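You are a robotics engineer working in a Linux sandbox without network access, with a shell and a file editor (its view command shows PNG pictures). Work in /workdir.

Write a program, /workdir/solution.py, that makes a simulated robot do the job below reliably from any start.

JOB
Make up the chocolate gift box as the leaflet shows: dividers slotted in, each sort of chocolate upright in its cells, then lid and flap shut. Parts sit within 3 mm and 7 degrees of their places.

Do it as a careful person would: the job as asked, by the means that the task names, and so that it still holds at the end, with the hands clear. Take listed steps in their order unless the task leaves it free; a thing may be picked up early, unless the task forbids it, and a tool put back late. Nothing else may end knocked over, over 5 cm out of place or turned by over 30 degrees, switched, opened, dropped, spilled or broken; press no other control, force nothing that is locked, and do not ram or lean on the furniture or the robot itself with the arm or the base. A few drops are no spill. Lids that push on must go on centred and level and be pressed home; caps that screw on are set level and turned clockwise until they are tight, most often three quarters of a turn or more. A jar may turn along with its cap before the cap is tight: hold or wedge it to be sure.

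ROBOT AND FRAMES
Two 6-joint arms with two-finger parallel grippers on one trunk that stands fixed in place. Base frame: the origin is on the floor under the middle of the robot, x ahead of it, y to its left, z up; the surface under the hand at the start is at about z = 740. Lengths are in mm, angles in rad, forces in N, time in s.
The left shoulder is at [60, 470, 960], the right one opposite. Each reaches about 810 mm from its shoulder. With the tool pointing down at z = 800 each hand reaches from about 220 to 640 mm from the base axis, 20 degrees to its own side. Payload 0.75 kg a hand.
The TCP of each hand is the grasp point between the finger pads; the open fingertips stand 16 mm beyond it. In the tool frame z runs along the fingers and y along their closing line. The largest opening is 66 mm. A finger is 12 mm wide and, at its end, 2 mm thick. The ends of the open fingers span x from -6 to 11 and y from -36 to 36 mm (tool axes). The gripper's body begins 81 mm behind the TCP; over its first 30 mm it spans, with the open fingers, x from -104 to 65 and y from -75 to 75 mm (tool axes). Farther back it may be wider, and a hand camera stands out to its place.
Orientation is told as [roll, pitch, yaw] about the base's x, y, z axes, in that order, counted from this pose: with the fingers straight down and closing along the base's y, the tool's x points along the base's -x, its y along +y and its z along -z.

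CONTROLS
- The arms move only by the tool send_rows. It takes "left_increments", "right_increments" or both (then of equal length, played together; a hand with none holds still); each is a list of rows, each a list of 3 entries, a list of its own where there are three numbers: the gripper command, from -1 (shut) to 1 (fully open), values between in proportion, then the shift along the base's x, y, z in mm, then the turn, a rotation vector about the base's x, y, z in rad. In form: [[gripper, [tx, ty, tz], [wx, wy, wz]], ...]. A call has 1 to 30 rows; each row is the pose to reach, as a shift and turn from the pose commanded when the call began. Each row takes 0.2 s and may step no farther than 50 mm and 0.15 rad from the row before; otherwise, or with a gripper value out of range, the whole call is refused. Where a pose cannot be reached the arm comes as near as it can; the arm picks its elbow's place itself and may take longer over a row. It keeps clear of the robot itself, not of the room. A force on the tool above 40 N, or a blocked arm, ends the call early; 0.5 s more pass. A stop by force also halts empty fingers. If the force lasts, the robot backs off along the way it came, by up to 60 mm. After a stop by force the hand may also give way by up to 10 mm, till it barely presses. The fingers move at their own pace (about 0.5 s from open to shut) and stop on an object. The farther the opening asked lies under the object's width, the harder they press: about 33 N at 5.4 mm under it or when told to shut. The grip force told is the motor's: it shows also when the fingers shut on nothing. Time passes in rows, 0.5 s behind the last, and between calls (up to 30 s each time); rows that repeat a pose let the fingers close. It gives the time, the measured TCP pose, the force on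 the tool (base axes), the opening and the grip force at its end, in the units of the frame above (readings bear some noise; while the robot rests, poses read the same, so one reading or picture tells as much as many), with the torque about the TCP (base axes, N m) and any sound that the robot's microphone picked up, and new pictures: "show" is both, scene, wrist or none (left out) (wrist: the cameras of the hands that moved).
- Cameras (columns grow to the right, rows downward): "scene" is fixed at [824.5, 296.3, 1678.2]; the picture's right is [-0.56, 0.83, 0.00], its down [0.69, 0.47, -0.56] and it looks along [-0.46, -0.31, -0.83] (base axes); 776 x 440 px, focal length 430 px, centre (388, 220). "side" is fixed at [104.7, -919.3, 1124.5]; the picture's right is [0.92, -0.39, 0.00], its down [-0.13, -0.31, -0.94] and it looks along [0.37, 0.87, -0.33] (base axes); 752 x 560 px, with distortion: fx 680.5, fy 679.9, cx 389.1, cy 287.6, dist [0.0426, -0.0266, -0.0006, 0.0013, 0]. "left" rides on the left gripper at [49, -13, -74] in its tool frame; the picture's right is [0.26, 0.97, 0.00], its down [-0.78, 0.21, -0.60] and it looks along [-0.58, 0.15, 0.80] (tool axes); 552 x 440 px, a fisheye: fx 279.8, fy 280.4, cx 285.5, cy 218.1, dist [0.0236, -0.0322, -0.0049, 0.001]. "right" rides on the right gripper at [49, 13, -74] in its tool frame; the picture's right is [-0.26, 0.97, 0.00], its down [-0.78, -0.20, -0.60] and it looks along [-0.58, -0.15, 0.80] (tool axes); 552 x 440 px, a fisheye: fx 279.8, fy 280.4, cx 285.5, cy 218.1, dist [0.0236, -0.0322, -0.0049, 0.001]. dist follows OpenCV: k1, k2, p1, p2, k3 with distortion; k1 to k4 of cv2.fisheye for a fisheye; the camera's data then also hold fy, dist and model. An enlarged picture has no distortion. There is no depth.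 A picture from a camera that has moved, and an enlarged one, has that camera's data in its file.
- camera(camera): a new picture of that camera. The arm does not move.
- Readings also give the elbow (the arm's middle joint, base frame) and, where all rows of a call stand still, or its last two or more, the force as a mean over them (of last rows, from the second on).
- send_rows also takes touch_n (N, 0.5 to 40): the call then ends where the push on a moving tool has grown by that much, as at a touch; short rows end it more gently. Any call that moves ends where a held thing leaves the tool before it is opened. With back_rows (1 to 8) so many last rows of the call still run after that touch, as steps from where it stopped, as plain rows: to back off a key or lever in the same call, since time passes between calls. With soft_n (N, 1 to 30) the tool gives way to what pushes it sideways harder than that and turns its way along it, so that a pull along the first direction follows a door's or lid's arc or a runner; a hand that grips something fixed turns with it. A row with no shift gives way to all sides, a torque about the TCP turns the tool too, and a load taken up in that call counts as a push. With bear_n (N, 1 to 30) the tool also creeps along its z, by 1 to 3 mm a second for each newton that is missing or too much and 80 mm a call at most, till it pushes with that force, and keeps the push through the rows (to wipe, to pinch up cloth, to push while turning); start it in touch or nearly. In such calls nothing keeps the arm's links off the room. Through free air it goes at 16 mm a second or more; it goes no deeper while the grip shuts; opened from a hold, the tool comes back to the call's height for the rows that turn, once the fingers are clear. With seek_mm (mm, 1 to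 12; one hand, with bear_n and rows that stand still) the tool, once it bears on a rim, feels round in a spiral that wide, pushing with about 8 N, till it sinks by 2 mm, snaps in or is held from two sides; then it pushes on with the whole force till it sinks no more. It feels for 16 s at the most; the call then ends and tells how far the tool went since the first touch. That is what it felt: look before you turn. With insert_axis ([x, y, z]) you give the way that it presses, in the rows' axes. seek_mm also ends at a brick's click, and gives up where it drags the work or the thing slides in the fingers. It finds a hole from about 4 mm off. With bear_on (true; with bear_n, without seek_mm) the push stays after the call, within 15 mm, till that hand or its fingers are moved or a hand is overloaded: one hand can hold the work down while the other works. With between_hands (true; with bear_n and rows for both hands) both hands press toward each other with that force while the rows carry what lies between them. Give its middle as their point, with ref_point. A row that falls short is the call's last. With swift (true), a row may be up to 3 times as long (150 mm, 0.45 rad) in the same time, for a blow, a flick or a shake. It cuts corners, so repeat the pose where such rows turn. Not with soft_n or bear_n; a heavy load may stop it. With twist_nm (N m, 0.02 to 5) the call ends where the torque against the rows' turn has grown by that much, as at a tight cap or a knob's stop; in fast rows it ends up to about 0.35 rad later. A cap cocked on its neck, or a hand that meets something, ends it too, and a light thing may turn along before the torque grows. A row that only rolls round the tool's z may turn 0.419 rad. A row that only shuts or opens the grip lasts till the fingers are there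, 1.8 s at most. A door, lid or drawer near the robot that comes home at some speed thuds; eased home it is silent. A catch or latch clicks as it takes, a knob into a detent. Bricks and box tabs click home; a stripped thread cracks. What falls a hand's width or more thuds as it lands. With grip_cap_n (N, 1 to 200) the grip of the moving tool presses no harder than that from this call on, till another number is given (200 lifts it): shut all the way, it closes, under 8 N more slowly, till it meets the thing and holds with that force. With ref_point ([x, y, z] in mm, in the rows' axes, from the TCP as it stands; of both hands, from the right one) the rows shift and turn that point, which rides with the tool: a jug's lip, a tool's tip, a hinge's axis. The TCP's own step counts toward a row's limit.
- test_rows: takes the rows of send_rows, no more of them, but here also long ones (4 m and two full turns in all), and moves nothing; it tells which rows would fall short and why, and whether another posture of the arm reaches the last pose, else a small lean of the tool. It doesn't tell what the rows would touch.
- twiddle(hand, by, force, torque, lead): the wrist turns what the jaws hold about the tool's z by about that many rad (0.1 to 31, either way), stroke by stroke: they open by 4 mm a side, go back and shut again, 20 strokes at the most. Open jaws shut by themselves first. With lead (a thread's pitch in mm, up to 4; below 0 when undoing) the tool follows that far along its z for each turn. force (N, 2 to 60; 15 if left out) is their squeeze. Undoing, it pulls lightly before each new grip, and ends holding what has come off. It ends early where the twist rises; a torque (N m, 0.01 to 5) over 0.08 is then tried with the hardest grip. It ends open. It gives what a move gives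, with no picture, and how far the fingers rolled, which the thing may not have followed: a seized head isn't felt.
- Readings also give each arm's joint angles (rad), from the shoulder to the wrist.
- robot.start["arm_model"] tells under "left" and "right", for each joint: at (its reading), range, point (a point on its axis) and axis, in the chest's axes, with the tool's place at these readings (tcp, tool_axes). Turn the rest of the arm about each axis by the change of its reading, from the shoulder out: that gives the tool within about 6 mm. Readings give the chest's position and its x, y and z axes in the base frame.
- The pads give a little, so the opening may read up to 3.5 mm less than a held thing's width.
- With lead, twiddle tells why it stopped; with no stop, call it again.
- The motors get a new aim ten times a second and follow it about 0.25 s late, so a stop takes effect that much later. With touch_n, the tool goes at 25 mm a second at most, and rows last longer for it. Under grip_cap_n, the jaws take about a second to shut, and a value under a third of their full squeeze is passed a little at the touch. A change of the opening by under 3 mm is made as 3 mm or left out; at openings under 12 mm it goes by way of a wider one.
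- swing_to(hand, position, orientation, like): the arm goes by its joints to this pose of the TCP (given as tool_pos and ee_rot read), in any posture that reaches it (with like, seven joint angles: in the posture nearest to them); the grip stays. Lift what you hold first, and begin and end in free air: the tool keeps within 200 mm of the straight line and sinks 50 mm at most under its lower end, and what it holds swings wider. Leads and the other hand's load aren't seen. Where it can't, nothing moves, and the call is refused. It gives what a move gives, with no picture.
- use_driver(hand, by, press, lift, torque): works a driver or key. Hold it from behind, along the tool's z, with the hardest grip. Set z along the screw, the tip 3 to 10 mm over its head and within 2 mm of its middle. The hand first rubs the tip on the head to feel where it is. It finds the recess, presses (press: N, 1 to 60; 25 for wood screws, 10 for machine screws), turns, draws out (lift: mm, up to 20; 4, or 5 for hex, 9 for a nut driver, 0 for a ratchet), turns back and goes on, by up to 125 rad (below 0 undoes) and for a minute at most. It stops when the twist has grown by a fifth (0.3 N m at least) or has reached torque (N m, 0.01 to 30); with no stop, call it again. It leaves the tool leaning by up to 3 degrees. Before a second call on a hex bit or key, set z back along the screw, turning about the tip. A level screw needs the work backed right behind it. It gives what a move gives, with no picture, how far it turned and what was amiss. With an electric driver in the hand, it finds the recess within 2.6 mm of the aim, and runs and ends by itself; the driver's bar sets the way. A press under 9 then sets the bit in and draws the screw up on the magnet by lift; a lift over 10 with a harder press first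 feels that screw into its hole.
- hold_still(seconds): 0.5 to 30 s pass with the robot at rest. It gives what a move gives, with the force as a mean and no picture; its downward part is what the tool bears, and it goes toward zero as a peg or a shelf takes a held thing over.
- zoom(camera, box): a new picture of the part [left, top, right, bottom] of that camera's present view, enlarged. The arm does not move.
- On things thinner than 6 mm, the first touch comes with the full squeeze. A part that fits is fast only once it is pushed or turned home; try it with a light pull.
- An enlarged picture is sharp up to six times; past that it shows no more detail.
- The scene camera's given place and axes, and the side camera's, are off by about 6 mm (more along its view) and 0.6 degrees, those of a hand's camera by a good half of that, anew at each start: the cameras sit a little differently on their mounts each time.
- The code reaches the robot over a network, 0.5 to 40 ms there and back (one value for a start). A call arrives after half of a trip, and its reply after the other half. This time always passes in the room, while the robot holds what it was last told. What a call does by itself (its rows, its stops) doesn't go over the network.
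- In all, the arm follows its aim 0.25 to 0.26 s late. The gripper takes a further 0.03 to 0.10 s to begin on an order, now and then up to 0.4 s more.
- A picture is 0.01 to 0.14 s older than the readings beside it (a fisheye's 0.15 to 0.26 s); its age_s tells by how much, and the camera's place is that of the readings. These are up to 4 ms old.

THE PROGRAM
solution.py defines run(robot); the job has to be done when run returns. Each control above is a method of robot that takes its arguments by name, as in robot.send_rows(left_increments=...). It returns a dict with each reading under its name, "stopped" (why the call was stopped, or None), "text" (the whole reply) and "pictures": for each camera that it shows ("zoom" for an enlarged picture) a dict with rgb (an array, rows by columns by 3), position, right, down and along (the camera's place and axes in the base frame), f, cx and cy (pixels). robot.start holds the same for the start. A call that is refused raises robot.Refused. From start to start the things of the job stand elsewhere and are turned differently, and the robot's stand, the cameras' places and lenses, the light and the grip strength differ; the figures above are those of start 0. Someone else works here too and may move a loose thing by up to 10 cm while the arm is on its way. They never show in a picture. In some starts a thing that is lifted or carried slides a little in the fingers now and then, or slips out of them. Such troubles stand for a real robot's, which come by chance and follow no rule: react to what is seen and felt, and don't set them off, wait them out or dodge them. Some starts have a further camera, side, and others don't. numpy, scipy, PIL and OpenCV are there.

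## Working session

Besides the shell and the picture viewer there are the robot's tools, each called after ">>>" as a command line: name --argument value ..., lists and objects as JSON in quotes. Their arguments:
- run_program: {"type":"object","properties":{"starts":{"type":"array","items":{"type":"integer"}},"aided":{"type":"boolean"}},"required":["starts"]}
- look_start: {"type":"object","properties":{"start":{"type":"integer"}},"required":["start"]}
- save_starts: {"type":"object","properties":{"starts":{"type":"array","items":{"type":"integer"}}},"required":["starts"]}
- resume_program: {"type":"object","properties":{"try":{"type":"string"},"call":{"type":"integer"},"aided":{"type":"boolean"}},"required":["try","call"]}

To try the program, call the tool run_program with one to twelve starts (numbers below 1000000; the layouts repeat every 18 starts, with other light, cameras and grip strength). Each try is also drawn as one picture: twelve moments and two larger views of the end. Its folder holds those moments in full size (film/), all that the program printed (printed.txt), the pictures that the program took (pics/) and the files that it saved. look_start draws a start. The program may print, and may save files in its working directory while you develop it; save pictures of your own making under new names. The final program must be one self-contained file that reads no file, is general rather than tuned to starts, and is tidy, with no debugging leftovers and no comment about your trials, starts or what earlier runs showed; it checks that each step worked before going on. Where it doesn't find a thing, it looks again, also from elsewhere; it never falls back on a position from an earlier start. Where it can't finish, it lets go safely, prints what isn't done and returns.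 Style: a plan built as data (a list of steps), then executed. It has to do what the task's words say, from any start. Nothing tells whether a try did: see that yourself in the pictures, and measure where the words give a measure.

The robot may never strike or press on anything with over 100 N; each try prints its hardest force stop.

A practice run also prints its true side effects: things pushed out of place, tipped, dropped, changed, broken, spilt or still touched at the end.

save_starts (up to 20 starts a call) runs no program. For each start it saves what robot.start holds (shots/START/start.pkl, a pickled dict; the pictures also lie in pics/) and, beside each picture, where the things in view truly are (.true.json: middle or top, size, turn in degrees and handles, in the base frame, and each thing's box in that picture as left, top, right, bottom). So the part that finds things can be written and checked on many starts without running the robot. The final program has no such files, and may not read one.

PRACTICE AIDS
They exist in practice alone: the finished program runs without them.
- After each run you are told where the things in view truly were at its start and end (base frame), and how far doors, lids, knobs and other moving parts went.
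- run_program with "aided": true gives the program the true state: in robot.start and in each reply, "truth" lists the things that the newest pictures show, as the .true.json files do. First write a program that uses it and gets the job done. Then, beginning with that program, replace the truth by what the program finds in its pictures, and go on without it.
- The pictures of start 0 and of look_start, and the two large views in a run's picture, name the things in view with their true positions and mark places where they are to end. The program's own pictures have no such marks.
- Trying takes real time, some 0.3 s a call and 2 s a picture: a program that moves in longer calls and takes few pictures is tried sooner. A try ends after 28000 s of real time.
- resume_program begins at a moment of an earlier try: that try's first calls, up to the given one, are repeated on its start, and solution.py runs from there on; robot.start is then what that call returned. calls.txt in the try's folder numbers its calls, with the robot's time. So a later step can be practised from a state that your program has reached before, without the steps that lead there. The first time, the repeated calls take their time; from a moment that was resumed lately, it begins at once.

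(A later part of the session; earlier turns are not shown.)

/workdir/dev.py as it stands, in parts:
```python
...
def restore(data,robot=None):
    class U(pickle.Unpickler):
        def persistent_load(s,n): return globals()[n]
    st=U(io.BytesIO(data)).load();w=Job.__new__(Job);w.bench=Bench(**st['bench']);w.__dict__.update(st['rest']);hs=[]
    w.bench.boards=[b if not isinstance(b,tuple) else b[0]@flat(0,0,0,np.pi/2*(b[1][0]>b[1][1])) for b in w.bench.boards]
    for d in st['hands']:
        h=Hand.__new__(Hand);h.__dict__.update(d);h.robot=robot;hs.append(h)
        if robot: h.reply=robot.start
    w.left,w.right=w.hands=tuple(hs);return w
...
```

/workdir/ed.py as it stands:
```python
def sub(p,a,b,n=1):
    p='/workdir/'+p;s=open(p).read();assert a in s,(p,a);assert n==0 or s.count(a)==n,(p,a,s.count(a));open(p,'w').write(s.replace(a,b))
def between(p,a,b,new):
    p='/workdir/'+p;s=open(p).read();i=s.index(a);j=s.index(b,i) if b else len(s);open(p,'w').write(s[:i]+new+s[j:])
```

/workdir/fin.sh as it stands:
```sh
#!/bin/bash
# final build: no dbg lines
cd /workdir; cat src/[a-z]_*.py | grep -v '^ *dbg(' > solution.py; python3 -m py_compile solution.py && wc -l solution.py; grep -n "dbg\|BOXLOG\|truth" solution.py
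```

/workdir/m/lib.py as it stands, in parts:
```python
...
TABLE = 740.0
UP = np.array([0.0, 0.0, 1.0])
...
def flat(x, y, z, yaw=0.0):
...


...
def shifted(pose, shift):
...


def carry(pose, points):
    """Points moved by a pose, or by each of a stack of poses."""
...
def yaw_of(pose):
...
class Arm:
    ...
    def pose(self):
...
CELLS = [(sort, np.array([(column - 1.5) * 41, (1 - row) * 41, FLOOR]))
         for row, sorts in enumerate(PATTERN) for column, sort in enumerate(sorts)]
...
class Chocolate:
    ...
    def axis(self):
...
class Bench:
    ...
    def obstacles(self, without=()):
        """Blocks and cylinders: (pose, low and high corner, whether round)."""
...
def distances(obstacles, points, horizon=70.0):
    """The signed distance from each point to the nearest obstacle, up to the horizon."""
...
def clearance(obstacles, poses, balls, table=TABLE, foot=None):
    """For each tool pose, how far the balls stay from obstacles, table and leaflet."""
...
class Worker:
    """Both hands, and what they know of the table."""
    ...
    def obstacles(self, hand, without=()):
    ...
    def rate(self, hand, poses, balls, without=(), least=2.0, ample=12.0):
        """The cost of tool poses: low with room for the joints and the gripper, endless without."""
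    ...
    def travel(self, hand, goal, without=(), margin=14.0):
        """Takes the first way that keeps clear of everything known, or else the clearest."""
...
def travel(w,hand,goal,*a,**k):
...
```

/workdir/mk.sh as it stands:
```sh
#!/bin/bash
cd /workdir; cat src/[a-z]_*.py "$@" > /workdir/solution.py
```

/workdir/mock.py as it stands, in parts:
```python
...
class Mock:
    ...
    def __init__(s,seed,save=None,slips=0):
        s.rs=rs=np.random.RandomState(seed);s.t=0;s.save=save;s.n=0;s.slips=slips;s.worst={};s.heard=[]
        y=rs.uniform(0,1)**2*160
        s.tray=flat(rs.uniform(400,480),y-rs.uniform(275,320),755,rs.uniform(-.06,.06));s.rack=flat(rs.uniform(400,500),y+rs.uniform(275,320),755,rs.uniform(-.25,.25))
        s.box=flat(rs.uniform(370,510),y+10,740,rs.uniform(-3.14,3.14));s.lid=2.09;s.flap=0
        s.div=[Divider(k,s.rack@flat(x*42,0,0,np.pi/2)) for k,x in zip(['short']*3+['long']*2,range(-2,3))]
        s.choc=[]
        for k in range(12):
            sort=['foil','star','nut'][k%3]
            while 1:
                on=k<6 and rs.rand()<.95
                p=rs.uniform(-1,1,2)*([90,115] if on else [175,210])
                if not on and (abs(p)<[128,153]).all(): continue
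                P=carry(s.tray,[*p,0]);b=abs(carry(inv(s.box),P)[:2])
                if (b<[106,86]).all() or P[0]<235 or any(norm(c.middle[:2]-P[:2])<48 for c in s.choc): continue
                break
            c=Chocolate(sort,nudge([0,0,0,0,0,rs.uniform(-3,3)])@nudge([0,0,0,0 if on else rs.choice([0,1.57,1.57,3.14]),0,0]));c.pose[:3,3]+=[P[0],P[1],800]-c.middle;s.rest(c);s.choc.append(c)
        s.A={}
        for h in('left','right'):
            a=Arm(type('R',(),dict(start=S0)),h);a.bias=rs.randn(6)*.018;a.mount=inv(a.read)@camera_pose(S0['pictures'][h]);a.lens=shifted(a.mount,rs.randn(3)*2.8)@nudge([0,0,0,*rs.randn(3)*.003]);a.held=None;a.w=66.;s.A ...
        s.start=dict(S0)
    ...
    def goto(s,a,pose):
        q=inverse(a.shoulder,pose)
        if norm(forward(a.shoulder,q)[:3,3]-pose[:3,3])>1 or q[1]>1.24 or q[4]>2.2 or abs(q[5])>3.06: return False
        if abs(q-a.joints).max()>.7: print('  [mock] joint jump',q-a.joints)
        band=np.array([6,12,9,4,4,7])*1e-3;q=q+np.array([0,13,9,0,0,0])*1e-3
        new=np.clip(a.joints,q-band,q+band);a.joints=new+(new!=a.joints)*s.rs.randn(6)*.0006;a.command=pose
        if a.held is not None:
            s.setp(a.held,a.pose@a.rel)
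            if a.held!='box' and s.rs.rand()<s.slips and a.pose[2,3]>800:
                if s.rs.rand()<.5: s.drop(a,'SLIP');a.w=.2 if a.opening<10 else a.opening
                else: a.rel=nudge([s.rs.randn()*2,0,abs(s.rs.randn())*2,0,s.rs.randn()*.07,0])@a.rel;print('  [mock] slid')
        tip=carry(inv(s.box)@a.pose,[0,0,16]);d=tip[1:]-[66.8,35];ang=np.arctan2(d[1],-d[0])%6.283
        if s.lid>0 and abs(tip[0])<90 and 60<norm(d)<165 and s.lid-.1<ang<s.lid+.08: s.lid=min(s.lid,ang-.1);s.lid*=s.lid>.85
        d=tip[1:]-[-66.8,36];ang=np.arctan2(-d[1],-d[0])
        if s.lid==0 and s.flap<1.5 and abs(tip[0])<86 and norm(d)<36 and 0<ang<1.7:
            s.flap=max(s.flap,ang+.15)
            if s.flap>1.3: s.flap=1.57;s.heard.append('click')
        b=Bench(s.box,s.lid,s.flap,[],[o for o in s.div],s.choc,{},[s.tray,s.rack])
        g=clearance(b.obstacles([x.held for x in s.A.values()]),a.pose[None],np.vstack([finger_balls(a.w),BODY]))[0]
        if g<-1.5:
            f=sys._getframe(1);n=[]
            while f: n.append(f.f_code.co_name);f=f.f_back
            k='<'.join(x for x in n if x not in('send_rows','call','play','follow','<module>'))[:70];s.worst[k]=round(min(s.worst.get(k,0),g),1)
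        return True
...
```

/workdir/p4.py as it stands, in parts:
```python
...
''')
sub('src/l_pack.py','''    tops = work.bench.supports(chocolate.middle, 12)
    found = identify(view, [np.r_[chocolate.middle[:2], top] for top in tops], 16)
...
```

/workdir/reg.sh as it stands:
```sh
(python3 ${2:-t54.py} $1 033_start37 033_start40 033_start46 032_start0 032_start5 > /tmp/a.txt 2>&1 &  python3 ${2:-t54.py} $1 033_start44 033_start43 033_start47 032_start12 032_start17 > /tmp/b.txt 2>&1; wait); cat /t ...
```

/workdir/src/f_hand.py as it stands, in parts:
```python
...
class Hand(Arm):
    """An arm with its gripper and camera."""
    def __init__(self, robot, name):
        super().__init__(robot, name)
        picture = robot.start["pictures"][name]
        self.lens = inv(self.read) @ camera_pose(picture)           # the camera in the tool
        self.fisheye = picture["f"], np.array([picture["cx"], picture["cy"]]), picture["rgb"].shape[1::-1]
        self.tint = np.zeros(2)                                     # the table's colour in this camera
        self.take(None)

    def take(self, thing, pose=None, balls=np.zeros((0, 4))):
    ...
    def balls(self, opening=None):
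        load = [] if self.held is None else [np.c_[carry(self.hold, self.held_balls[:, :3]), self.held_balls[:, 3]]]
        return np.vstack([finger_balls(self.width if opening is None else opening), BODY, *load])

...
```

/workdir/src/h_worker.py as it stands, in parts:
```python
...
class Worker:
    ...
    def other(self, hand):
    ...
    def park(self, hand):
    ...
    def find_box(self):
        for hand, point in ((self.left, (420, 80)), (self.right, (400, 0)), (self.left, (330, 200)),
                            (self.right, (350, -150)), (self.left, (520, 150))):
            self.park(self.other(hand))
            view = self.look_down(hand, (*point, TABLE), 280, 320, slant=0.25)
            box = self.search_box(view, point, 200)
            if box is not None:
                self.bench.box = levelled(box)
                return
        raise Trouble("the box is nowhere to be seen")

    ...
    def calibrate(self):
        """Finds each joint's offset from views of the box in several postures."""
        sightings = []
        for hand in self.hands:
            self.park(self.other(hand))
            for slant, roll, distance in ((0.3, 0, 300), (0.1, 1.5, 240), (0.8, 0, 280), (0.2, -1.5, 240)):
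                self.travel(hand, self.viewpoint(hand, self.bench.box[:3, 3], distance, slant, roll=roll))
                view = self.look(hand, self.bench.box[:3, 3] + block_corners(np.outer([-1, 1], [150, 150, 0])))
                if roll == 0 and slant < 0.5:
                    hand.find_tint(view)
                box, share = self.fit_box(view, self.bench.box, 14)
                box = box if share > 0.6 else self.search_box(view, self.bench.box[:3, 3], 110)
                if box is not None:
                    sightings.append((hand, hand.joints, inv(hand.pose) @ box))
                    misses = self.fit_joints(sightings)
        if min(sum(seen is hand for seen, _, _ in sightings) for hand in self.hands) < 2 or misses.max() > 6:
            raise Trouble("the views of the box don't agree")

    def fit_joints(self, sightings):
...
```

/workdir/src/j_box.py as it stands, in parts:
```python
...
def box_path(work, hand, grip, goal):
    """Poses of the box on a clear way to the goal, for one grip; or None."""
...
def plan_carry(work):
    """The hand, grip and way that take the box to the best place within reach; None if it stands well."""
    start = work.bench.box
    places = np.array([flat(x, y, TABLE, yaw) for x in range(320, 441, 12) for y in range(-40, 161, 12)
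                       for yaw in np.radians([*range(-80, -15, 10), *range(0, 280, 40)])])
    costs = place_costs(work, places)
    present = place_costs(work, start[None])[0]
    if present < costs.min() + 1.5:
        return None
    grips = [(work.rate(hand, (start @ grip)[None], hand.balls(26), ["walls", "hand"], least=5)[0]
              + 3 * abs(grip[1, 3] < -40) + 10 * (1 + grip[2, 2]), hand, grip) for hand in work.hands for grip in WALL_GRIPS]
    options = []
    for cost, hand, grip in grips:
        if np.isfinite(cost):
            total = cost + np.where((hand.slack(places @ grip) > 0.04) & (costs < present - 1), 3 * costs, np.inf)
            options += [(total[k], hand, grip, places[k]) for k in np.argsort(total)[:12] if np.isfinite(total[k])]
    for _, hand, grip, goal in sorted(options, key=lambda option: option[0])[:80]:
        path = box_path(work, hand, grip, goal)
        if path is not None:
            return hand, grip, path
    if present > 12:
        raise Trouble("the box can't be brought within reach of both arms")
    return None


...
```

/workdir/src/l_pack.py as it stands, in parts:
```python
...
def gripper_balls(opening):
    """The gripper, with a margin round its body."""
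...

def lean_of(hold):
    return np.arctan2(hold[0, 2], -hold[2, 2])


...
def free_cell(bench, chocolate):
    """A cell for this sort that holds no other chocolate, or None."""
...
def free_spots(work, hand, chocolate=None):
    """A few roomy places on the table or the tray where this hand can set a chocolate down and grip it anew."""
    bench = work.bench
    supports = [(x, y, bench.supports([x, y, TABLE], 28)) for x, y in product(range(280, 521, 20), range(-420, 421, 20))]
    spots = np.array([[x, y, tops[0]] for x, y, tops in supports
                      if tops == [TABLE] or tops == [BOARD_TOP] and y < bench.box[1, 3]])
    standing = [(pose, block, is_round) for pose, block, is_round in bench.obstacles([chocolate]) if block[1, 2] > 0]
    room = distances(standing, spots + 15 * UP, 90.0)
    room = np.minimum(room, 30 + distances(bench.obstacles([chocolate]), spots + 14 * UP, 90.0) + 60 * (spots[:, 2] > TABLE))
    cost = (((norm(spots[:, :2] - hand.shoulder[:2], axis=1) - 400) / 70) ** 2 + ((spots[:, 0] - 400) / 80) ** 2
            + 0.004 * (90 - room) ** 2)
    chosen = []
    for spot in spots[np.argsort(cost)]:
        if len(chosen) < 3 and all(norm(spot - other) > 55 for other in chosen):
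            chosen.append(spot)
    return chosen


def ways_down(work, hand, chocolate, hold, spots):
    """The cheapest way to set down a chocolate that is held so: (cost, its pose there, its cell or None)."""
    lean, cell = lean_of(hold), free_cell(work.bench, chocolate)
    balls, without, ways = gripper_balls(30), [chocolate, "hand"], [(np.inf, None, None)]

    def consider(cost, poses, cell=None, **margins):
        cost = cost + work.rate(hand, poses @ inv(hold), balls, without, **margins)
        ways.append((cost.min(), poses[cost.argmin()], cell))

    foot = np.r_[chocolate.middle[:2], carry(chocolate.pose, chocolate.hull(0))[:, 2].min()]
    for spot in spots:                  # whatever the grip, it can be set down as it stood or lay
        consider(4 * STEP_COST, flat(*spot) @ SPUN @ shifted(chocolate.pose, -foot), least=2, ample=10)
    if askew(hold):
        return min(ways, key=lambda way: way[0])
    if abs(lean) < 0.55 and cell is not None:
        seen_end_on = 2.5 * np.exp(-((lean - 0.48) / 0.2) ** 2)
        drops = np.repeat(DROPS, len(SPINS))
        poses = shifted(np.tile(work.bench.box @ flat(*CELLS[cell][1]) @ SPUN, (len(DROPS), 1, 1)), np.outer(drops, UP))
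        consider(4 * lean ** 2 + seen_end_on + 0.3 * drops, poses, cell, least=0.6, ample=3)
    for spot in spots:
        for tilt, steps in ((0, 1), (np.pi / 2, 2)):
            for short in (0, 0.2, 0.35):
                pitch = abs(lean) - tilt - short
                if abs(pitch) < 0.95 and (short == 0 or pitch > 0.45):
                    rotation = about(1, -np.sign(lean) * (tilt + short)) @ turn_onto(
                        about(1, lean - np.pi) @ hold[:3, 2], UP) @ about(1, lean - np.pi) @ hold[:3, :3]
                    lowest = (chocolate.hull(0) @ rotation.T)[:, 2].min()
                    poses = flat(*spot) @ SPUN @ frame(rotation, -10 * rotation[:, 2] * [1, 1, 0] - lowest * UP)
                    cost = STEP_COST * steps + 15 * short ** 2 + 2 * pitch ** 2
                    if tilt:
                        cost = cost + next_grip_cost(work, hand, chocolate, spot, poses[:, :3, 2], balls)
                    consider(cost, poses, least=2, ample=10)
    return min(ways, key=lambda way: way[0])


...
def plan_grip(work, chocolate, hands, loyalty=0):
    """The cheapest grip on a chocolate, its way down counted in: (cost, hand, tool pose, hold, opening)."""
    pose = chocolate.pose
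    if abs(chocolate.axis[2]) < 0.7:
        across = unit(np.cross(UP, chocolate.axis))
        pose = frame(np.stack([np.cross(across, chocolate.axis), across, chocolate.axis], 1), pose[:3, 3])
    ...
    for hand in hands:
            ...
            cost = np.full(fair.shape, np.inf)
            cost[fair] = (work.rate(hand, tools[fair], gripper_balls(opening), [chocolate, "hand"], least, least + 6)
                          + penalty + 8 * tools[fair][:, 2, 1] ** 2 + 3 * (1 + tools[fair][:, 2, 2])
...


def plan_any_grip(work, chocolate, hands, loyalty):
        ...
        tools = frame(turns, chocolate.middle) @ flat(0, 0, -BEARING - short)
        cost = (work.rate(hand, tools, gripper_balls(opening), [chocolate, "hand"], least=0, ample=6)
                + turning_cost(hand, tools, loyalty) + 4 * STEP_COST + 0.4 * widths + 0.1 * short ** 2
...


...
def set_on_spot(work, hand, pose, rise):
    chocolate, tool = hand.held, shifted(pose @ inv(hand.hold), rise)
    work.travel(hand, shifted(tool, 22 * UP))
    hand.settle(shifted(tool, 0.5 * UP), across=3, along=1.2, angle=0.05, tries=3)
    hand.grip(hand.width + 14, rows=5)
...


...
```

```bash
cd /workdir && python3 - <<'EOF'
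from ed import *
sub('src/l_pack.py','''    """A few roomy places on the table or the tray where this hand can set a chocolate down and grip it anew."""
    bench = work.bench
''','''    """A few roomy places on the table or the tray where this hand can set a chocolate down and grip it anew.

    Where its cell is too far off for this hand, they are places that the other one reaches too.
    """
    bench = work.bench
    cell = chocolate and free_cell(bench, chocolate)
    too_far = cell is not None and norm((carry(bench.box, CELLS[cell][1]) - hand.shoulder)[:2]) > 670
''')
sub('src/l_pack.py','''    cost = (((norm(spots[:, :2] - hand.shoulder[:2], axis=1) - 400) / 70) ** 2 + ((spots[:, 0] - 400) / 80) ** 2
            + 0.004 * (90 - room) ** 2)''','''    stretch = [(norm(spots[:, :2] - each.shoulder[:2], axis=1) - 400) / 70 for each in (work.hands if too_far else [hand])]
    cost = np.square(stretch).max(0) + ((spots[:, 0] - 400) / 80) ** 2 + 0.004 * (90 - room) ** 2''')
EOF
sed -i 's/y=rs.uniform(0,1)\*\*2\*160/y=float(os.environ.get("Y",rs.uniform(0,1)**2*160))/' mock.py; ./fin.sh;  (Y=175 timeout 570 python3 mock.py 5,6 > /tmp/a.txt 2>&1 & Y=140 timeout 570 python3 mock.py 7,8 > /tmp/b.txt 2>&1; wait); cat /tmp/a.txt /tmp/b.txt | cut -c1-220 | head -60
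```

```text
2258 solution.py
--- seed 5 box [443. 185.] -73
The box is made up and shut.
[mock] t 1163 calls 581 box [333. 153.] -21 seated 5 chocs 12 1.4 lid 0.0 1.57 hits {'travel<pick_chocolate<pack_chocolate<perform<run': np.float64(-6.1), 'move<settle<pick_chocolate<pack_chocolate<perform<run': np.float
real 104
--- seed 6 box [429. 185.] -59
The box is made up and shut.
[mock] t 1153 calls 583 box [418. 152.] -30 seated 5 chocs 12 1.7 lid 0.0 1.57 hits {}
real 106
--- seed 7 box [380. 150.] -83
The box is made up and shut.
[mock] t 995 calls 525 box [332. 103.] -21 seated 5 chocs 12 1.2 lid 0.0 1.57 hits {'move<pick_chocolate<pack_chocolate<perform<run': np.float64(-5.3), 'travel<set_on_spot<pack_chocolate<perform<run': np.float64(-5.3)}
real 93
--- seed 8 box [426. 150.] 8
pack chocolate 8: a chocolate doesn't come to stand in its cell
pack chocolate 8: a chocolate doesn't come to stand in its cell
pack chocolate 8: a chocolate doesn't come to stand in its cell
pack chocolate 8: a chocolate doesn't come to stand in its cell
pack chocolate 8: there is no place to set the chocolate down
pack chocolate 8: a chocolate doesn't come to stand in its cell
Not done: pack chocolate 8, pack chocolate 9, pack chocolate 10, pack chocolate 11, pack chocolate 12, inspect the box, shut the lid, shut the flap
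[mock] t 1642 calls 923 box [330. 103.] -40 seated 5 chocs 7 1.4 lid 2.09 0 hits {'move<pick_chocolate<pack_chocolate<perform<run': np.float64(-8.2), 'travel<set_in_cell<pack_chocolate<perform<run': np.float64(-8.2), 'tr
real 153
```

```bash
cd /workdir && cat > mdbg.py <<'EOF'
np.set_printoptions(precision=1,suppress=True,linewidth=170)
BOXLOG=0
def truth_near(*a): return ''
def dbg(*a):
    if a[0].strip() in ('see','cell','spot','stroke'): print(*a)
EOF
python3 - <<'EOF'
from ed import *
sub('src/l_pack.py','''    work.travel(hand, shifted(tool, 22 * UP))
''','''    dbg("   spot", hand.name, pose[:3, 3], pose[:3, 2])
    work.travel(hand, shifted(tool, 22 * UP))
''')
EOF
./mk.sh mdbg.py; sed -i "s/s.worst\[k\]=round(min(s.worst.get(k,0),g),1)/s.worst[k]=float(round(min(s.worst.get(k,0),g),1));g<-4 and os.environ.get('V') and print('  [mock] hit',a.name,round(g,1),a.pose[:3,3].round(),k[:30])/" mock.py; (V=1 Y=175 timeout 570 python3 mock.py 5 > /tmp/a.txt 2>&1 & V=1 Y=140 timeout 570 python3 mock.py 8 > /tmp/b.txt 2>&1; wait); grep -B3 -A1 'hit ' /tmp/a.txt | cut -c1-150 | head -30; echo; sed 's/np.float64//;s/np.//' /tmp/b.txt | cut -c1-150 | awk 'NR>25' | head -50
```

```text
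   spot left [500.  282.  742.7] [-0.  -0.2  1. ]
   see nut [499.5 279.8 752.1] [0. 0. 1.] 0.3229461880893041 2.2 ('left', np.float64(-15.0), 44, np.False_)
   cell [ 0.2 -0.1  5.  -0.  -0.  -0.1] 26.2 yaw -45
  [mock] hit right -5.8 [ 302. -278.  802.] travel<pick_chocolate<pack_cho
  [mock] hit right -5.9 [ 302. -278.  802.] travel<pick_chocolate<pack_cho
  [mock] hit right -5.7 [ 302. -277.  802.] travel<pick_chocolate<pack_cho
  [mock] hit right -6.1 [ 302. -278.  802.] travel<pick_chocolate<pack_cho
   see star [ 330.4 -280.8  753.5] [-1.  -0.1 -0. ] 0.552307373903318 12.8 ('right', np.float64(68.0), 44, np.False_)
  [mock] hit right -6.1 [ 302. -278.  802.] move<settle<pick_chocolate<pac
   spot right [ 417.  -378.3  744.6] [ 0.3 -0.2  0.9]

   see star [440.4 220.3 752.7] [-0. -0.  1.] 0.5918317423497683 8.6 ('left', (38.0), 44, False_)
   spot left [440. 220. 740.] [ 0. -0.  1.]
   see star [440.  219.9 752.7] [-0. -0.  1.] 0.7682405927998843 8.6 ('left', (38.0), 44, False_)
   spot left [440. 220. 740.] [ 0. -0.  1.]
   see star [440.7 220.  752.8] [0. 0. 1.] 1.3869960431128447 8.4 ('left', (30.0), 44, False_)
  [mock] hit left -4.6 [442. 225. 793.] move<pick_chocolate<pack_choco
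  [mock] hit left -7.8 [442. 225. 799.] move<pick_chocolate<pack_choco
  [mock] hit left -8.0 [442. 225. 800.] move<pick_chocolate<pack_choco
  [mock] hit left -7.9 [442. 225. 800.] move<pick_chocolate<pack_choco
  [mock] hit left -7.9 [442. 225. 800.] move<pick_chocolate<pack_choco
  [mock] hit left -7.9 [442. 225. 800.] travel<set_in_cell<pack_chocol
  [mock] hit left -4.8 [444. 233. 817.] travel<set_in_cell<pack_chocol
   spot left [441.  221.7 742.7] [-0.1 -0.2  1. ]
pack chocolate 8: a chocolate doesn't come to stand in its cell
   see star [439.2 218.1 752.7] [-0. -0.  1.] 0.6475148572070566 8.6 ('left', (38.0), 44, False_)
   spot left [440. 220. 740.] [ 0. -0.  1.]
   see star [439.9 220.1 752.7] [-0. -0.  1.] 0.7429658000771724 8.6 ('left', (38.0), 44, False_)
   spot left [440. 220. 740.] [ 0. -0.  1.]
   see star [440.2 219.8 752.6] [-0. -0.  1.] 0.5727257003292152 8.6 ('left', (38.0), 44, False_)
   spot left [440. 220. 740.] [ 0. -0.  1.]
   see star [440.  220.4 752.6] [-0. -0.  1.] 0.6471390937999786 8.6 ('left', (38.0), 44, False_)
   spot left [440. 220. 740.] [ 0. -0.  1.]
   see star [440.3 219.9 752.6] [-0. -0.  1.] 0.5606057214613429 8.6 ('left', (38.0), 44, False_)
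   spot left [440. 220. 740.] [ 0. -0.  1.]
   see star [440.5 220.2 752.7] [-0. -0.  1.] 0.6787667321251547 8.6 ('left', (38.0), 44, False_)
   spot left [440. 220. 740.] [ 0. -0.  1.]
   see star [440.  220.2 752.7] [-0. -0.  1.] 0.6244970527792475 8.6 ('left', (38.0), 44, False_)
   spot left [440. 220. 740.] [-0.  0.  1.]
pack chocolate 8: a chocolate doesn't come to stand in its cell
   see star [439.8 219.9 752.6] [-0. -0.  1.] 0.5488950469124347 8.6 ('left', (38.0), 44, False_)
   spot left [440. 220. 740.] [ 0. -0.  1.]
   see star [440.3 220.3 752.7] [-0. -0.  1.] 0.604625790970772 8.6 ('left', (38.0), 44, False_)
   spot left [440. 220. 740.] [ 0. -0.  1.]
   see star [440.7 220.2 752.7] [-0. -0.  1.] 0.6139130701199065 8.6 ('left', (38.0), 44, False_)
   spot left [440. 220. 740.] [-0.  0.  1.]
   see star [440.8 220.4 752.7] [-0. -0.  1.] 0.6844469117106655 8.6 ('left', (38.0), 44, False_)
   spot left [440. 220. 740.] [ 0. -0.  1.]
   see star [440.  219.4 752.6] [-0. -0.  1.] 0.4457531357758171 8.6 ('left', (38.0), 44, False_)
   spot left [440. 220. 740.] [ 0. -0.  1.]
   see star [440.2 220.2 752.7] [-0. -0.  1.] 0.5456097519546574 8.6 ('left', (38.0), 44, False_)
   spot left [440. 220. 740.] [-0.  0.  1.]
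   see star [440.5 220.2 752.6] [-0. -0.  1.] 0.7193748343843254 8.6 ('left', (38.0), 44, False_)
   spot left [440. 220. 740.] [ 0. -0.  1.]
pack chocolate 8: a chocolate doesn't come to stand in its cell
   see star [440.  220.1 752.7] [-0. -0.  1.] 0.40237393529059773 8.6 ('left', (38.0), 44, False_)
   spot left [440. 220. 740.] [ 0. -0.  1.]
   see star [439.9 220.4 752.7] [-0. -0.  1.] 0.505661061289743 8.6 ('left', (38.0), 44, False_)
   spot left [440. 220. 740.] [ 0. -0.  1.]
   see star [440.1 220.5 752.6] [0. 0. 1.] 1.4001397768436163 8.7 ('left', (38.0), 44, False_)
   spot left [440. 220. 740.] [-0.  0.  1.]
```

```bash
cd /workdir && python3 - <<'EOF'
from ed import *
sub('src/l_pack.py','''def lean_of(hold):''','''def rate_grips(work, hand, tools, opening, chocolate, least, ample):
    """The cost of poses for gripping or setting down a loose chocolate, the room to draw back and to rise counted in."""
    without, balls = [chocolate, "hand"], gripper_balls(48)
    cost = work.rate(hand, tools, gripper_balls(opening), without, least, ample)
    able = np.isfinite(cost)
    if able.any():
        gaps = [clearance(work.obstacles(hand, without), poses, balls[balls[:, 2] < -10])
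                for poses in (tools[able] @ flat(0, 0, -42), shifted(tools[able], 28 * UP))]
        cost[able] += np.maximum(3 - np.min(gaps, 0), 0)
    return cost


def lean_of(hold):''')
sub('src/l_pack.py','''    balls, without, ways = gripper_balls(30), [chocolate, "hand"], [(np.inf, None, None)]

    def consider(cost, poses, cell=None, **margins):
        cost = cost + work.rate(hand, poses @ inv(hold), balls, without, **margins)
        ways.append((cost.min(), poses[cost.argmin()], cell))
''','''    balls, ways = gripper_balls(30), [(np.inf, None, None)]

    def consider(cost, poses, cell=None):
        cost = cost + (rate_grips(work, hand, poses @ inv(hold), 34, chocolate, least=2, ample=10) if cell is None else
                       work.rate(hand, poses @ inv(hold), balls, [chocolate, "hand"], least=0.6, ample=3))
        ways.append((cost.min(), poses[cost.argmin()], cell))
''')
sub('src/l_pack.py','shifted(chocolate.pose, -foot), least=2, ample=10)','shifted(chocolate.pose, -foot))')
sub('src/l_pack.py','poses, cell, least=0.6, ample=3)','poses, cell)')
sub('src/l_pack.py','consider(cost, poses, least=2, ample=10)','consider(cost, poses)')
sub('src/l_pack.py','work.rate(hand, tools[fair], gripper_balls(opening), [chocolate, "hand"], least, least + 6)','rate_grips(work, hand, tools[fair], opening, chocolate, least, least + 6)')
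sub('src/l_pack.py','work.rate(hand, tools, gripper_balls(opening), [chocolate, "hand"], least=0, ample=6)','rate_grips(work, hand, tools, opening, chocolate, least=0, ample=6)')
sub('src/l_pack.py','''    room = distances(standing, spots + 15 * UP, 90.0)
    room = np.minimum(room, 30 + distances(bench.obstacles([chocolate]), spots + 14 * UP, 90.0) + 60 * (spots[:, 2] > TABLE))
''','''    room = np.min([distances(standing, spots + height * UP, 90.0) - spread for height, spread in ((15, 0), (70, 0), (130, 20))]
                  + [30 + distances(bench.obstacles([chocolate]), spots + 14 * UP, 90.0) + 60 * (spots[:, 2] > TABLE)], 0)
''')
sub('src/l_pack.py','''    chosen = []
    for spot in spots[np.argsort(cost)]:
        if len(chosen) < 3 and all(norm(spot - other) > 55 for other in chosen):
''','''    chosen, left_behind = [], [chocolate.pose[:3, 3]] if chocolate and chocolate.axis[2] > 0.7 else []
    for spot in spots[np.argsort(cost)]:
        if len(chosen) < 3 and all(norm(spot - other) > 55 for other in chosen + left_behind):
''')
EOF
./mk.sh mdbg.py; (V=1 Y=175 timeout 570 python3 mock.py 5,6,9 > /tmp/a.txt 2>&1 & V=1 Y=140 timeout 570 python3 mock.py 8,7,10 > /tmp/b.txt 2>&1; wait); cat /tmp/a.txt /tmp/b.txt | grep -v '   see\|   cell\|   spot\|   stroke' | cut -c1-260 | head -50; grep -c see /tmp/a.txt /tmp/b.txt
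```

```text
--- seed 5 box [443. 185.] -73
The box is made up and shut.
[mock] t 1140 calls 576 box [333. 153.] -21 seated 5 chocs 12 1.4 lid 0.0 1.57 hits {}
real 121
--- seed 6 box [429. 185.] -59
The box is made up and shut.
[mock] t 1163 calls 582 box [418. 152.] -30 seated 5 chocs 12 1.7 lid 0.0 1.57 hits {}
real 128
--- seed 9 box [405. 185.] -150
  [mock] hit right -4.4 [374.  78. 922.] travel<calibrate<perform<run
  [mock] hit right -4.3 [375.  78. 921.] travel<calibrate<perform<run
  [mock] hit right -5.3 [374.  79. 921.] travel<calibrate<perform<run
  [mock] hit right -6.2 [349. 104. 891.] travel<calibrate<perform<run
  [mock] hit right -6.1 [347. 106. 888.] travel<calibrate<perform<run
  [mock] hit right -7.2 [345. 108. 886.] travel<calibrate<perform<run
  [mock] hit right -6.7 [342. 109. 884.] travel<calibrate<perform<run
  [mock] hit right -8.0 [341. 111. 883.] travel<calibrate<perform<run
  [mock] hit right -6.1 [338. 112. 880.] travel<calibrate<perform<run
  [mock] hit right -6.4 [336. 114. 879.] travel<calibrate<perform<run
calibrate the arms: the views of the box don't agree
  [mock] hit left -4.5 [384. 155. 911.] travel<calibrate<perform<run
  [mock] hit left -5.3 [383. 161. 913.] travel<calibrate<perform<run
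  [mock] hit left -4.8 [381. 167. 916.] travel<calibrate<perform<run
calibrate the arms: the views of the box don't agree
calibrate the arms: index -1 is out of bounds for axis 0 with size 0
Not done: calibrate the arms, survey the table, draw the box near, slot in divider 1 (long), slot in divider 2 (long), slot in divider 3 (short), slot in divider 4 (short), slot in divider 5 (short), pack chocolate 1, pack chocolate 2, pack chocolate 3, pack c
[mock] t 160 calls 57 box [405. 185.] -150 seated 0 chocs 0 0 lid 0.0 0 hits {'travel<calibrate<perform<run': -8.0}
real 7
--- seed 8 box [426. 150.] 8
The box is made up and shut.
[mock] t 1049 calls 547 box [330. 103.] -40 seated 5 chocs 12 1.4 lid 0.0 1.57 hits {'move<shut_flap<perform<run': -2.2}
real 116
--- seed 7 box [380. 150.] -83
The box is made up and shut.
[mock] t 1039 calls 540 box [332. 103.] -21 seated 5 chocs 12 1.3 lid 0.0 1.57 hits {}
real 112
--- seed 10 box [476. 150.] -119
  [mock] hit left -7.8 [251. 179. 775.] move<settle<carry_box<draw_box
  [mock] hit left -7.6 [251. 179. 775.] move<settle<carry_box<draw_box
  [mock] hit left -7.6 [251. 179. 775.] move<settle<carry_box<draw_box
  [mock] hit left -7.6 [251. 179. 775.] move<settle<carry_box<draw_box
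  [mock] hit left -7.6 [251. 179. 775.] grip<let_go<carry_box<draw_box
  [mock] hit left -7.6 [251. 179. 775.] grip<let_go<carry_box<draw_box
  [mock] hit left -7.6 [251. 179. 775.] grip<let_go<carry_box<draw_box
  [mock] hit left -7.6 [251. 179. 775.] grip<let_go<carry_box<draw_box
  [mock] hit left -7.6 [251. 179. 775.] grip<let_go<carry_box<draw_box
  [mock] hit left -7.6 [251. 179. 775.] move<let_go<carry_box<draw_box
The box is made up and shut.
[mock] t 1090 calls 544 box [331. 152.] -20 seated 5 chocs 12 1.1 lid 0.0 1.57 hits {'move<settle<carry_box<draw_box_near<perform<run': -7.8, 'grip<let_go<carry_box<draw_box_near<perform<run': -7.6, 'move<let_go<carry_box<draw_box_near<perform<run': -7.6}
real 115
/tmp/a.txt:46
/tmp/b.txt:63
```

```bash
cd /workdir; sed -n 75,160p src/d_solids.py; sed -n 150,190p mock.py
```

```text
    Within a short reach any change of colour counts: that is more exact, and gold looks pale at a glancing angle.
    """
    def cast(rays):
        distances, tones = np.transpose([other.cast(where, rays) for other, where in ((model, pose), *beside)],
                                        (1, 0, 2))
        return distances.min(0).clip(0, 1e4), tones[distances.argmin(0), np.arange(len(rays))]

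    seen = carry(pose, model.points)
    pixels = view.pixel(seen)
    normals = unit(view.pixel(carry(pose, model.points + 0.1 * model.directions)) - pixels)[:, ::-1] * [1, -1]
    keep = np.flatnonzero((seen[:, 2] > 15) & view.clear(pixels))
    keep = keep[cast(seen[keep])[0] > 1 - 0.4 / seen[keep, 2]]
    points, pixels, normals = model.points[keep], pixels[keep], normals[keep]
    jump, step = np.subtract(cast(view.ray(pixels + 1.2 * normals)), cast(view.ray(pixels - 1.2 * normals)))
    shown, image = step != 0, view.gilt if GOLD in model.tones else view.tone
    if reach <= FINE_REACH:
        shown, image = shown | (abs(jump) > 4) & (GOLD in model.tones), view.colour
    return find_edges(view, image, points[shown], pixels[shown],
                      (normals * np.where(step < 0, -1, 1)[:, None])[shown], reach, 0.09)


def divider_solid(half, notches, notches_up):
    """A divider, with its origin in the middle of its lower edge and x along it."""
    mouth, back = (DIVIDER_HIGH, 0.0) if notches_up else (0.0, DIVIDER_HIGH)
    middle = DIVIDER_HIGH / 2
    ends = [-half] + [x + side * 1.6 for x in notches for side in (-1, 1)] + [half]
    teeth = list(zip(ends[::2], ends[1::2]))
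    blocks = [np.sort([[a, -SKIN, z], [b, SKIN, middle]], 0)
              for a, b, z in [(-half, half, back)] + [(a, b, mouth) for a, b in teeth]]
    profile = [(x, z) for a, b in teeth for x, z in ((a, middle), (a, mouth), (b, mouth), (b, middle))]
    profile = [(-half, back)] + profile[1:-1] + [(half, back), (-half, back)]
    return solid(blocks, [(PLAIN, GOLD, PLAIN)] * len(blocks),
                 [[[x, y, z] for x, z in profile] for y in (-SKIN, SKIN)], 3.5)


DIVIDER_HIGH, SKIN = 22.0, 1.35         # height, and half the thickness
DIVIDER_HALF = {"long": 83.5, "short": 63.1}
DIVIDERS = {"long": divider_solid(DIVIDER_HALF["long"], (-PITCH, 0, PITCH), True),
            "short": divider_solid(DIVIDER_HALF["short"], (-PITCH / 2, PITCH / 2), False)}
SLOTS = ([("long", flat(0, y * PITCH, FLOOR)) for y in (0.5, -0.5)]
         + [("short", flat(x * PITCH, 0, FLOOR, np.pi / 2)) for x in (1, 0, -1)])
# The leaflet's pattern, seen from above with the hinge at the top.
PATTERN = [["foil", "star", "nut", "star"],
           ["nut", "foil", "foil", "nut"],
           ["star", "nut", "star", "foil"]]
CELLS = [(sort, np.array([(column - 1.5) * 41, (1 - row) * 41, FLOOR]))
         for row, sorts in enumerate(PATTERN) for column, sort in enumerate(sorts)]


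def all_edges(view, parts, reach, count=None):
    """Edges of the first so many (solid, pose) pairs, where the others don't cover them."""
    return [solid_edges(view, model, pose, reach, parts[:k] + parts[k + 1:])
            for k, (model, pose) in enumerate(parts[:count])]


def share_agreeing(found, poses):
    return sum(edges.agreeing(pose) for edges, pose in zip(found, poses)) / max(sum(e.expected for e in found), 40)


def box_guesses(view, around, within):
    """The likeliest poses of the open box, from the picture's blue parts."""
    blue = ((view.tone > 0.33) & (view.hidden == 0)).astype(np.uint8)
    scale = view.focal / max(view.pose[2, 3] - TABLE, 150)
    near = np.exp(-0.5 * (cv2.distanceTransform(1 - blue, cv2.DIST_L2, 3) / (7 * scale)) ** 2)
    likely = np.where(view.hidden > 0, 0.35, near).astype(np.float32)
    likely[[0, -1]] = likely[:, [0, -1]] = 0.25
    unlikely = cv2.GaussianBlur(blue.astype(np.float32), (0, 0), 3 * scale)
    rim = solid([], [], [loop(HALF_X - 2, HALF_Y - 2, RIM - 3)], 20).points
    flap = [[x, -16, 0] for x in range(-75, 76, 25)]
    painted = np.vstack([rim, carry(lid_pose(LID_OPEN), rim * [1, 1, 0]), carry(flap_pose(LID_OPEN, 0), flap)])
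    middle = np.array([[x, y, 0] for x in (-50, -17, 17, 50) for y in (-30, 0, 30)])
    bare = np.vstack([middle + 25 * UP, carry(lid_pose(LID_OPEN), middle),
                      solid([], [], [loop(HALF_X + 22, HALF_Y + 22, 15)[:4]], 45).points])
    steps = np.arange(-within, within + 1, 9.0)
    places = np.array([[around[0] + x, around[1] + y, TABLE] for x, y in product(steps, steps)])
    best = []
    for yaw in np.radians(np.arange(0, 360, 6)):
        score = sum(weight * sample(image, view.spot(places[:, None] + points @ about(2, yaw).T)).mean(1)
                    for weight, image, points in ((1, likely, painted), (-0.8, unlikely, bare)))
        best.append((score.max(), flat(*places[score.argmax()], yaw)))
    scores = np.array([score for score, _ in best])
    peaks = np.flatnonzero(scores >= ndimage.maximum_filter1d(scores, 7, mode="wrap"))
    return [best[k][1] for k in sorted(peaks, key=lambda k: -scores[k])[:3]]
            if b is not a:
                for blk in BODY_BLOCKS: prim(b.pose,blk,'black')
            for side in(-1,1):
                for k in range(4):
                    X=carry(inv(cam)@b.pose,finger_corners(side,b.w,FINGER[k:k+2]))
                    if X[:,2].min()<2 and b is not a: continue
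                    m=np.zeros((N,N),np.uint8);cv2.fillConvexPoly(m,cv2.convexHull(((X[:,:2]/np.maximum(X[:,2:],2)*f+c)*8).clip(-1e5,1e5).astype(np.int32)),1,shift=3);I[(m>0)&(Z>X[:,2].mean()-8)]=COL['black']
        rgb=np.clip(cv2.GaussianBlur(I,(0,0),.7)+s.rs.randn(N,N,1)*1.5,0,255).astype(np.uint8);s.n+=1
        if s.save: cv2.imwrite(f'{s.save}/{s.n:03d}_zoom.png',rgb[:,:,::-1])
        g=forward(a.shoulder,a.joints)@a.mount
        return dict(time=round(s.t,1),text='',stopped=None,pictures=dict(zoom=dict(rgb=rgb,f=f,cx=c[0],cy=c[1],position=g[:3,3],right=g[:3,0],down=g[:3,1],along=g[:3,2])))
    def report(s):
        L=[carry(inv(s.box),c.middle) for c in s.choc];e=[norm(wrap(p[:2]-[20.5,0],41)) for p,c in zip(L,s.choc) if abs(p[0])<84 and abs(p[1])<63 and c.pose[2,2]>.99]
        print('[mock] t',round(s.t),'calls',s.n,'box',s.box[:2,3].round(),round(np.degrees(yaw_of(s.box))),'seated',sum(any(k==d.kind and norm((s.box@p-d.pose)[:3,3])<.5 for k,p in SLOTS) for d in s.div),'chocs',len(e),round(max(e+[0]),1),'lid',round(s.lid,2),round(s.flap,2),'hits',s.worst)
if __name__=='__main__':
    os.makedirs('/workdir/m/pics',exist_ok=True);os.chdir('/workdir/m');os.system('rm -f pics/*')
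    for seed in sys.argv[1].split(','):
        t=time.time();m=Mock(int(seed),'pics' if ',' not in sys.argv[1] else None,float(sys.argv[2]) if len(sys.argv)>2 else 0);G['MOCK']=m
        print('--- seed',seed,'box',m.box[:2,3].round(),round(np.degrees(yaw_of(m.box))));G['run'](m);m.report();print('real',round(time.time()-t))
```

```bash
cd /workdir && cat > mdbg2.py <<'EOF'
_fb=Worker.fit_box
def fb(s,view,guess,off):
    r=_fb(s,view,guess,off);print('fit',guess[:3,3],round(np.degrees(yaw_of(guess))),'->',r[0][:3,3],round(np.degrees(yaw_of(r[0]))),round(r[1],2));return r
Worker.fit_box=fb
EOF
./mk.sh mdbg.py mdbg2.py; V=1 Y=175 timeout 100 python3 mock.py 9 | cut -c1-150 | head -24; python3 mont.py v/a.png 4 380 $(ls m/pics/*.png | sed -n 3,10p)
```

```text
--- seed 9 box [405. 185.] -150
fit [400. 177. 740.] -144 -> [402.9 183.3 733.9] -148 1.0
fit [400. 177. 740.] 30 -> [402.9 183.3 734. ] 32 0.84
fit [580. 213. 740.] 132 -> [579.4 215.  747. ] 139 0.11
fit [402.9 183.3 740. ] -148 -> [406.9 182.8 735.5] -149 1.0
fit [411.1 180.1 740. ] -149 -> [409.1 179.1 737.3] -149 1.0
fit [406.2 182.6 740. ] -149 -> [406.9 182.1 740.7] -149 1.0
fit [406.2 183.1 740. ] -149 -> [405.6 183.3 739.5] -149 1.0
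fit [405.8 183.1 740. ] -149 -> [423.2 187.4 765.4] -149 0.89
fit [406.1 181.3 740. ] -149 -> [409.1 185.1 736.2] -148 0.64
  [mock] hit right -4.4 [374.  78. 922.] travel<calibrate<perform<run
  [mock] hit right -4.3 [375.  78. 921.] travel<calibrate<perform<run
  [mock] hit right -5.3 [374.  79. 921.] travel<calibrate<perform<run
fit [405.9 178.6 740. ] -148 -> [401.8 178.4 738.3] -147 0.91
  [mock] hit right -6.2 [349. 104. 891.] travel<calibrate<perform<run
  [mock] hit right -6.1 [347. 106. 888.] travel<calibrate<perform<run
  [mock] hit right -7.2 [345. 108. 886.] travel<calibrate<perform<run
  [mock] hit right -6.7 [342. 109. 884.] travel<calibrate<perform<run
  [mock] hit right -8.0 [341. 111. 883.] travel<calibrate<perform<run
  [mock] hit right -6.1 [338. 112. 880.] travel<calibrate<perform<run
  [mock] hit right -6.4 [336. 114. 879.] travel<calibrate<perform<run
fit [405.7 179.2 740. ] -148 -> [415.3 183.3 736.5] -149 0.57
fit [412.7 186.2 740. ] -150 -> [415.3 183.3 736.5] -149 0.57
fit [466.7  69.2 740. ] 30 -> [466.8  65.  739.2] 31 0.51
```

View /workdir/v/a.png

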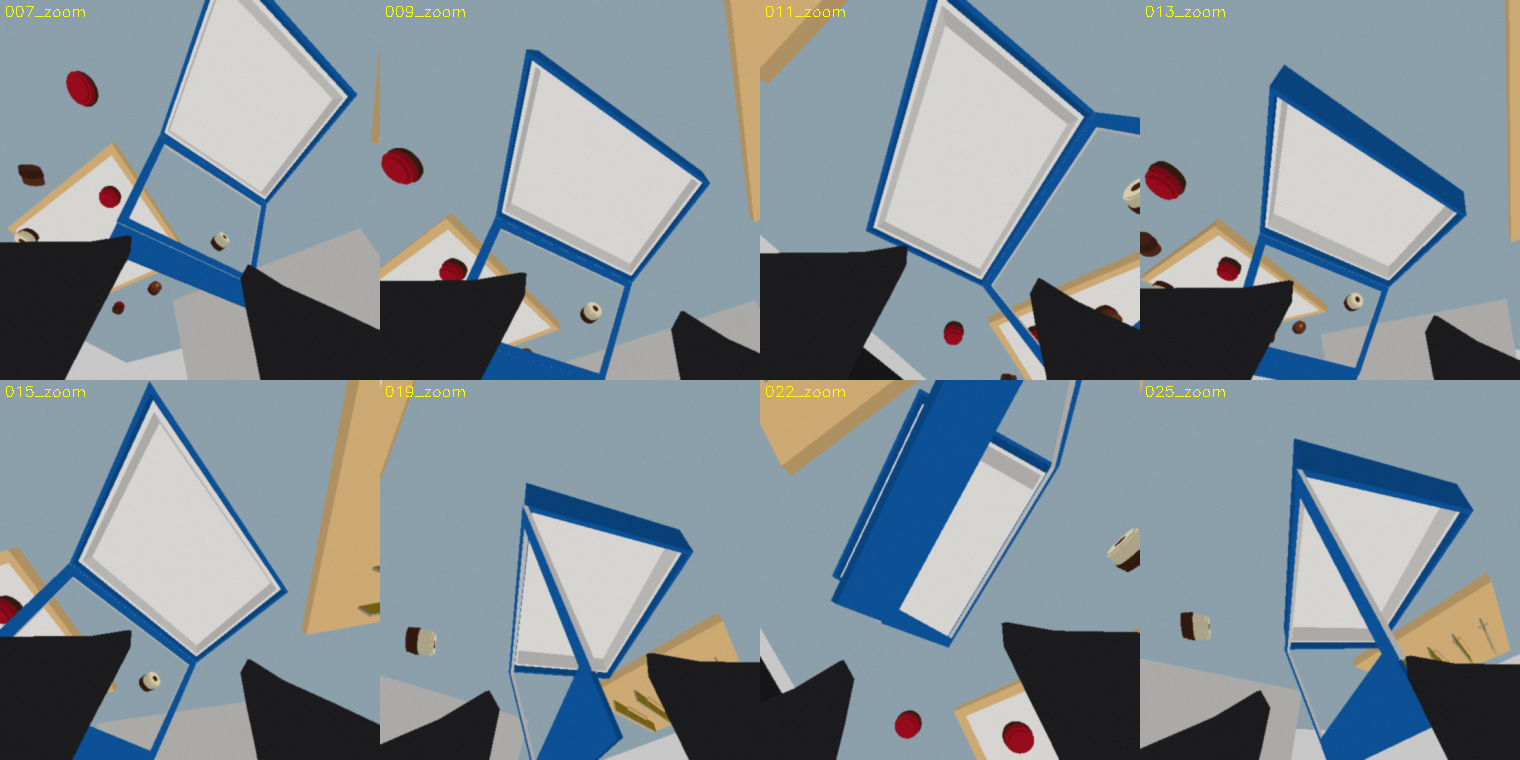

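```bash
cd /workdir && python3 - <<'EOF'
from ed import *
sub('src/f_hand.py','''# the table's colour in this camera
''','''# the table's colour in this camera
        self.doubt = 0.0                                            # how far it may be from where it is thought to be
''')
sub('src/f_hand.py','''BODY, *load])''','''BODY, *load]) + [0, 0, 0, self.doubt]''')
sub('src/h_worker.py','''            self.park(self.other(hand))
            for slant, roll, distance in''','''            self.park(self.other(hand))
            hand.doubt = 20.0
            for slant, roll, distance in''')
sub('src/h_worker.py','''                    misses = self.fit_joints(sightings)
''','''                    misses = self.fit_joints(sightings)
            hand.doubt = 0.0
''')
sub('src/j_box.py','''        path = box_path(work, hand, grip, goal)
        if path is not None:
''','''        path = box_path(work, hand, grip, goal)
        if path is not None and clearance(work.obstacles(hand, ["box"]), (goal @ grip)[None], hand.balls(26))[0] > 6:
''')
sub('dev.py',"h=Hand.__new__(Hand);","h=Hand.__new__(Hand);h.doubt=0;")
EOF
./mk.sh mdbg.py; (V=1 Y=175 timeout 570 python3 mock.py 9,11,12 > /tmp/a.txt 2>&1 & V=1 Y=140 timeout 570 python3 mock.py 10,13,14 > /tmp/b.txt 2>&1; wait); cat /tmp/a.txt /tmp/b.txt | grep -v '   see\|   cell\|   spot\|   stroke' | cut -c1-260 | head -50; sh reg.sh x t61.py
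```

```text
--- seed 9 box [405. 185.] -150
calibrate the arms: the left hand finds no place to look from
calibrate the arms: the left hand finds no place to look from
calibrate the arms: the left hand finds no place to look from
Not done: calibrate the arms, survey the table, draw the box near, slot in divider 1 (long), slot in divider 2 (long), slot in divider 3 (short), slot in divider 4 (short), slot in divider 5 (short), pack chocolate 1, pack chocolate 2, pack chocolate 3, pack c
[mock] t 31 calls 12 box [405. 185.] -150 seated 0 chocs 0 0 lid 2.09 0 hits {}
real 2
--- seed 11 box [438. 185.] 159
calibrate the arms: the left hand finds no place to look from
calibrate the arms: the left hand finds no place to look from
calibrate the arms: the left hand finds no place to look from
Not done: calibrate the arms, survey the table, draw the box near, slot in divider 1 (long), slot in divider 2 (long), slot in divider 3 (short), slot in divider 4 (short), slot in divider 5 (short), pack chocolate 1, pack chocolate 2, pack chocolate 3, pack c
[mock] t 31 calls 12 box [438. 185.] 159 seated 0 chocs 0 0 lid 2.09 0 hits {}
real 2
--- seed 12 box [375. 185.] 164
calibrate the arms: the left hand finds no place to look from
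calibrate the arms: the left hand finds no place to look from
calibrate the arms: the left hand finds no place to look from
Not done: calibrate the arms, survey the table, draw the box near, slot in divider 1 (long), slot in divider 2 (long), slot in divider 3 (short), slot in divider 4 (short), slot in divider 5 (short), pack chocolate 1, pack chocolate 2, pack chocolate 3, pack c
[mock] t 31 calls 12 box [375. 185.] 164 seated 0 chocs 0 0 lid 2.09 0 hits {}
real 2
--- seed 10 box [476. 150.] -119
calibrate the arms: the left hand finds no place to look from
calibrate the arms: the left hand finds no place to look from
calibrate the arms: the left hand finds no place to look from
Not done: calibrate the arms, survey the table, draw the box near, slot in divider 1 (long), slot in divider 2 (long), slot in divider 3 (short), slot in divider 4 (short), slot in divider 5 (short), pack chocolate 1, pack chocolate 2, pack chocolate 3, pack c
[mock] t 31 calls 12 box [476. 150.] -119 seated 0 chocs 0 0 lid 2.09 0 hits {}
real 2
--- seed 13 box [479. 150.] 51
calibrate the arms: the left hand finds no place to look from
calibrate the arms: the left hand finds no place to look from
calibrate the arms: the left hand finds no place to look from
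Not done: calibrate the arms, survey the table, draw the box near, slot in divider 1 (long), slot in divider 2 (long), slot in divider 3 (short), slot in divider 4 (short), slot in divider 5 (short), pack chocolate 1, pack chocolate 2, pack chocolate 3, pack c
[mock] t 31 calls 12 box [479. 150.] 51 seated 0 chocs 0 0 lid 2.09 0 hits {}
real 2
--- seed 14 box [415. 150.] 14
calibrate the arms: the left hand finds no place to look from
calibrate the arms: the left hand finds no place to look from
calibrate the arms: the left hand finds no place to look from
Not done: calibrate the arms, survey the table, draw the box near, slot in divider 1 (long), slot in divider 2 (long), slot in divider 3 (short), slot in divider 4 (short), slot in divider 5 (short), pack chocolate 1, pack chocolate 2, pack chocolate 3, pack c
[mock] t 31 calls 12 box [415. 150.] 14 seated 0 chocs 0 0 lid 2.09 0 hits {}
real 2
033_37 [405.9  58.3] 37 -left-> [344.  44.] -30 cost [6.2] gap [20.9]
033_40 [435.9  63.6] -23 -left-> [332.  32.] -30 cost [5.9] gap [14.6]
033_46 [428.6  31.2] 27 -left-> [344.  20.] -30 cost [3.9] gap [28.]
032_0 [462.7  34.5] -80 -left-> [344.  20.] -30 cost [3.9] gap [28.]
032_5 [405.7  61.3] 7 -left-> [356.  56.] -30 cost [7.2] gap [29.4]
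033_44 [402.3 124.3] 49 -left-> [332. 104.] -30 cost [16.3] gap [16.]
033_43 [416.   26.5] -92 -right-> [344.  20.] -30 cost [3.9] gap [28.]
033_47 [411.7  86.5] 78 -left-> [344.  56.] -30 cost [7.9] gap [19.7]
032_12 [407.2  41.7] 33 -left-> [344.  32.] -40 cost [5.4] gap [24.8]
032_17 [385.2  77.3] -71 -left-> [332.  56.] -30 cost [8.3] gap [16.]
```

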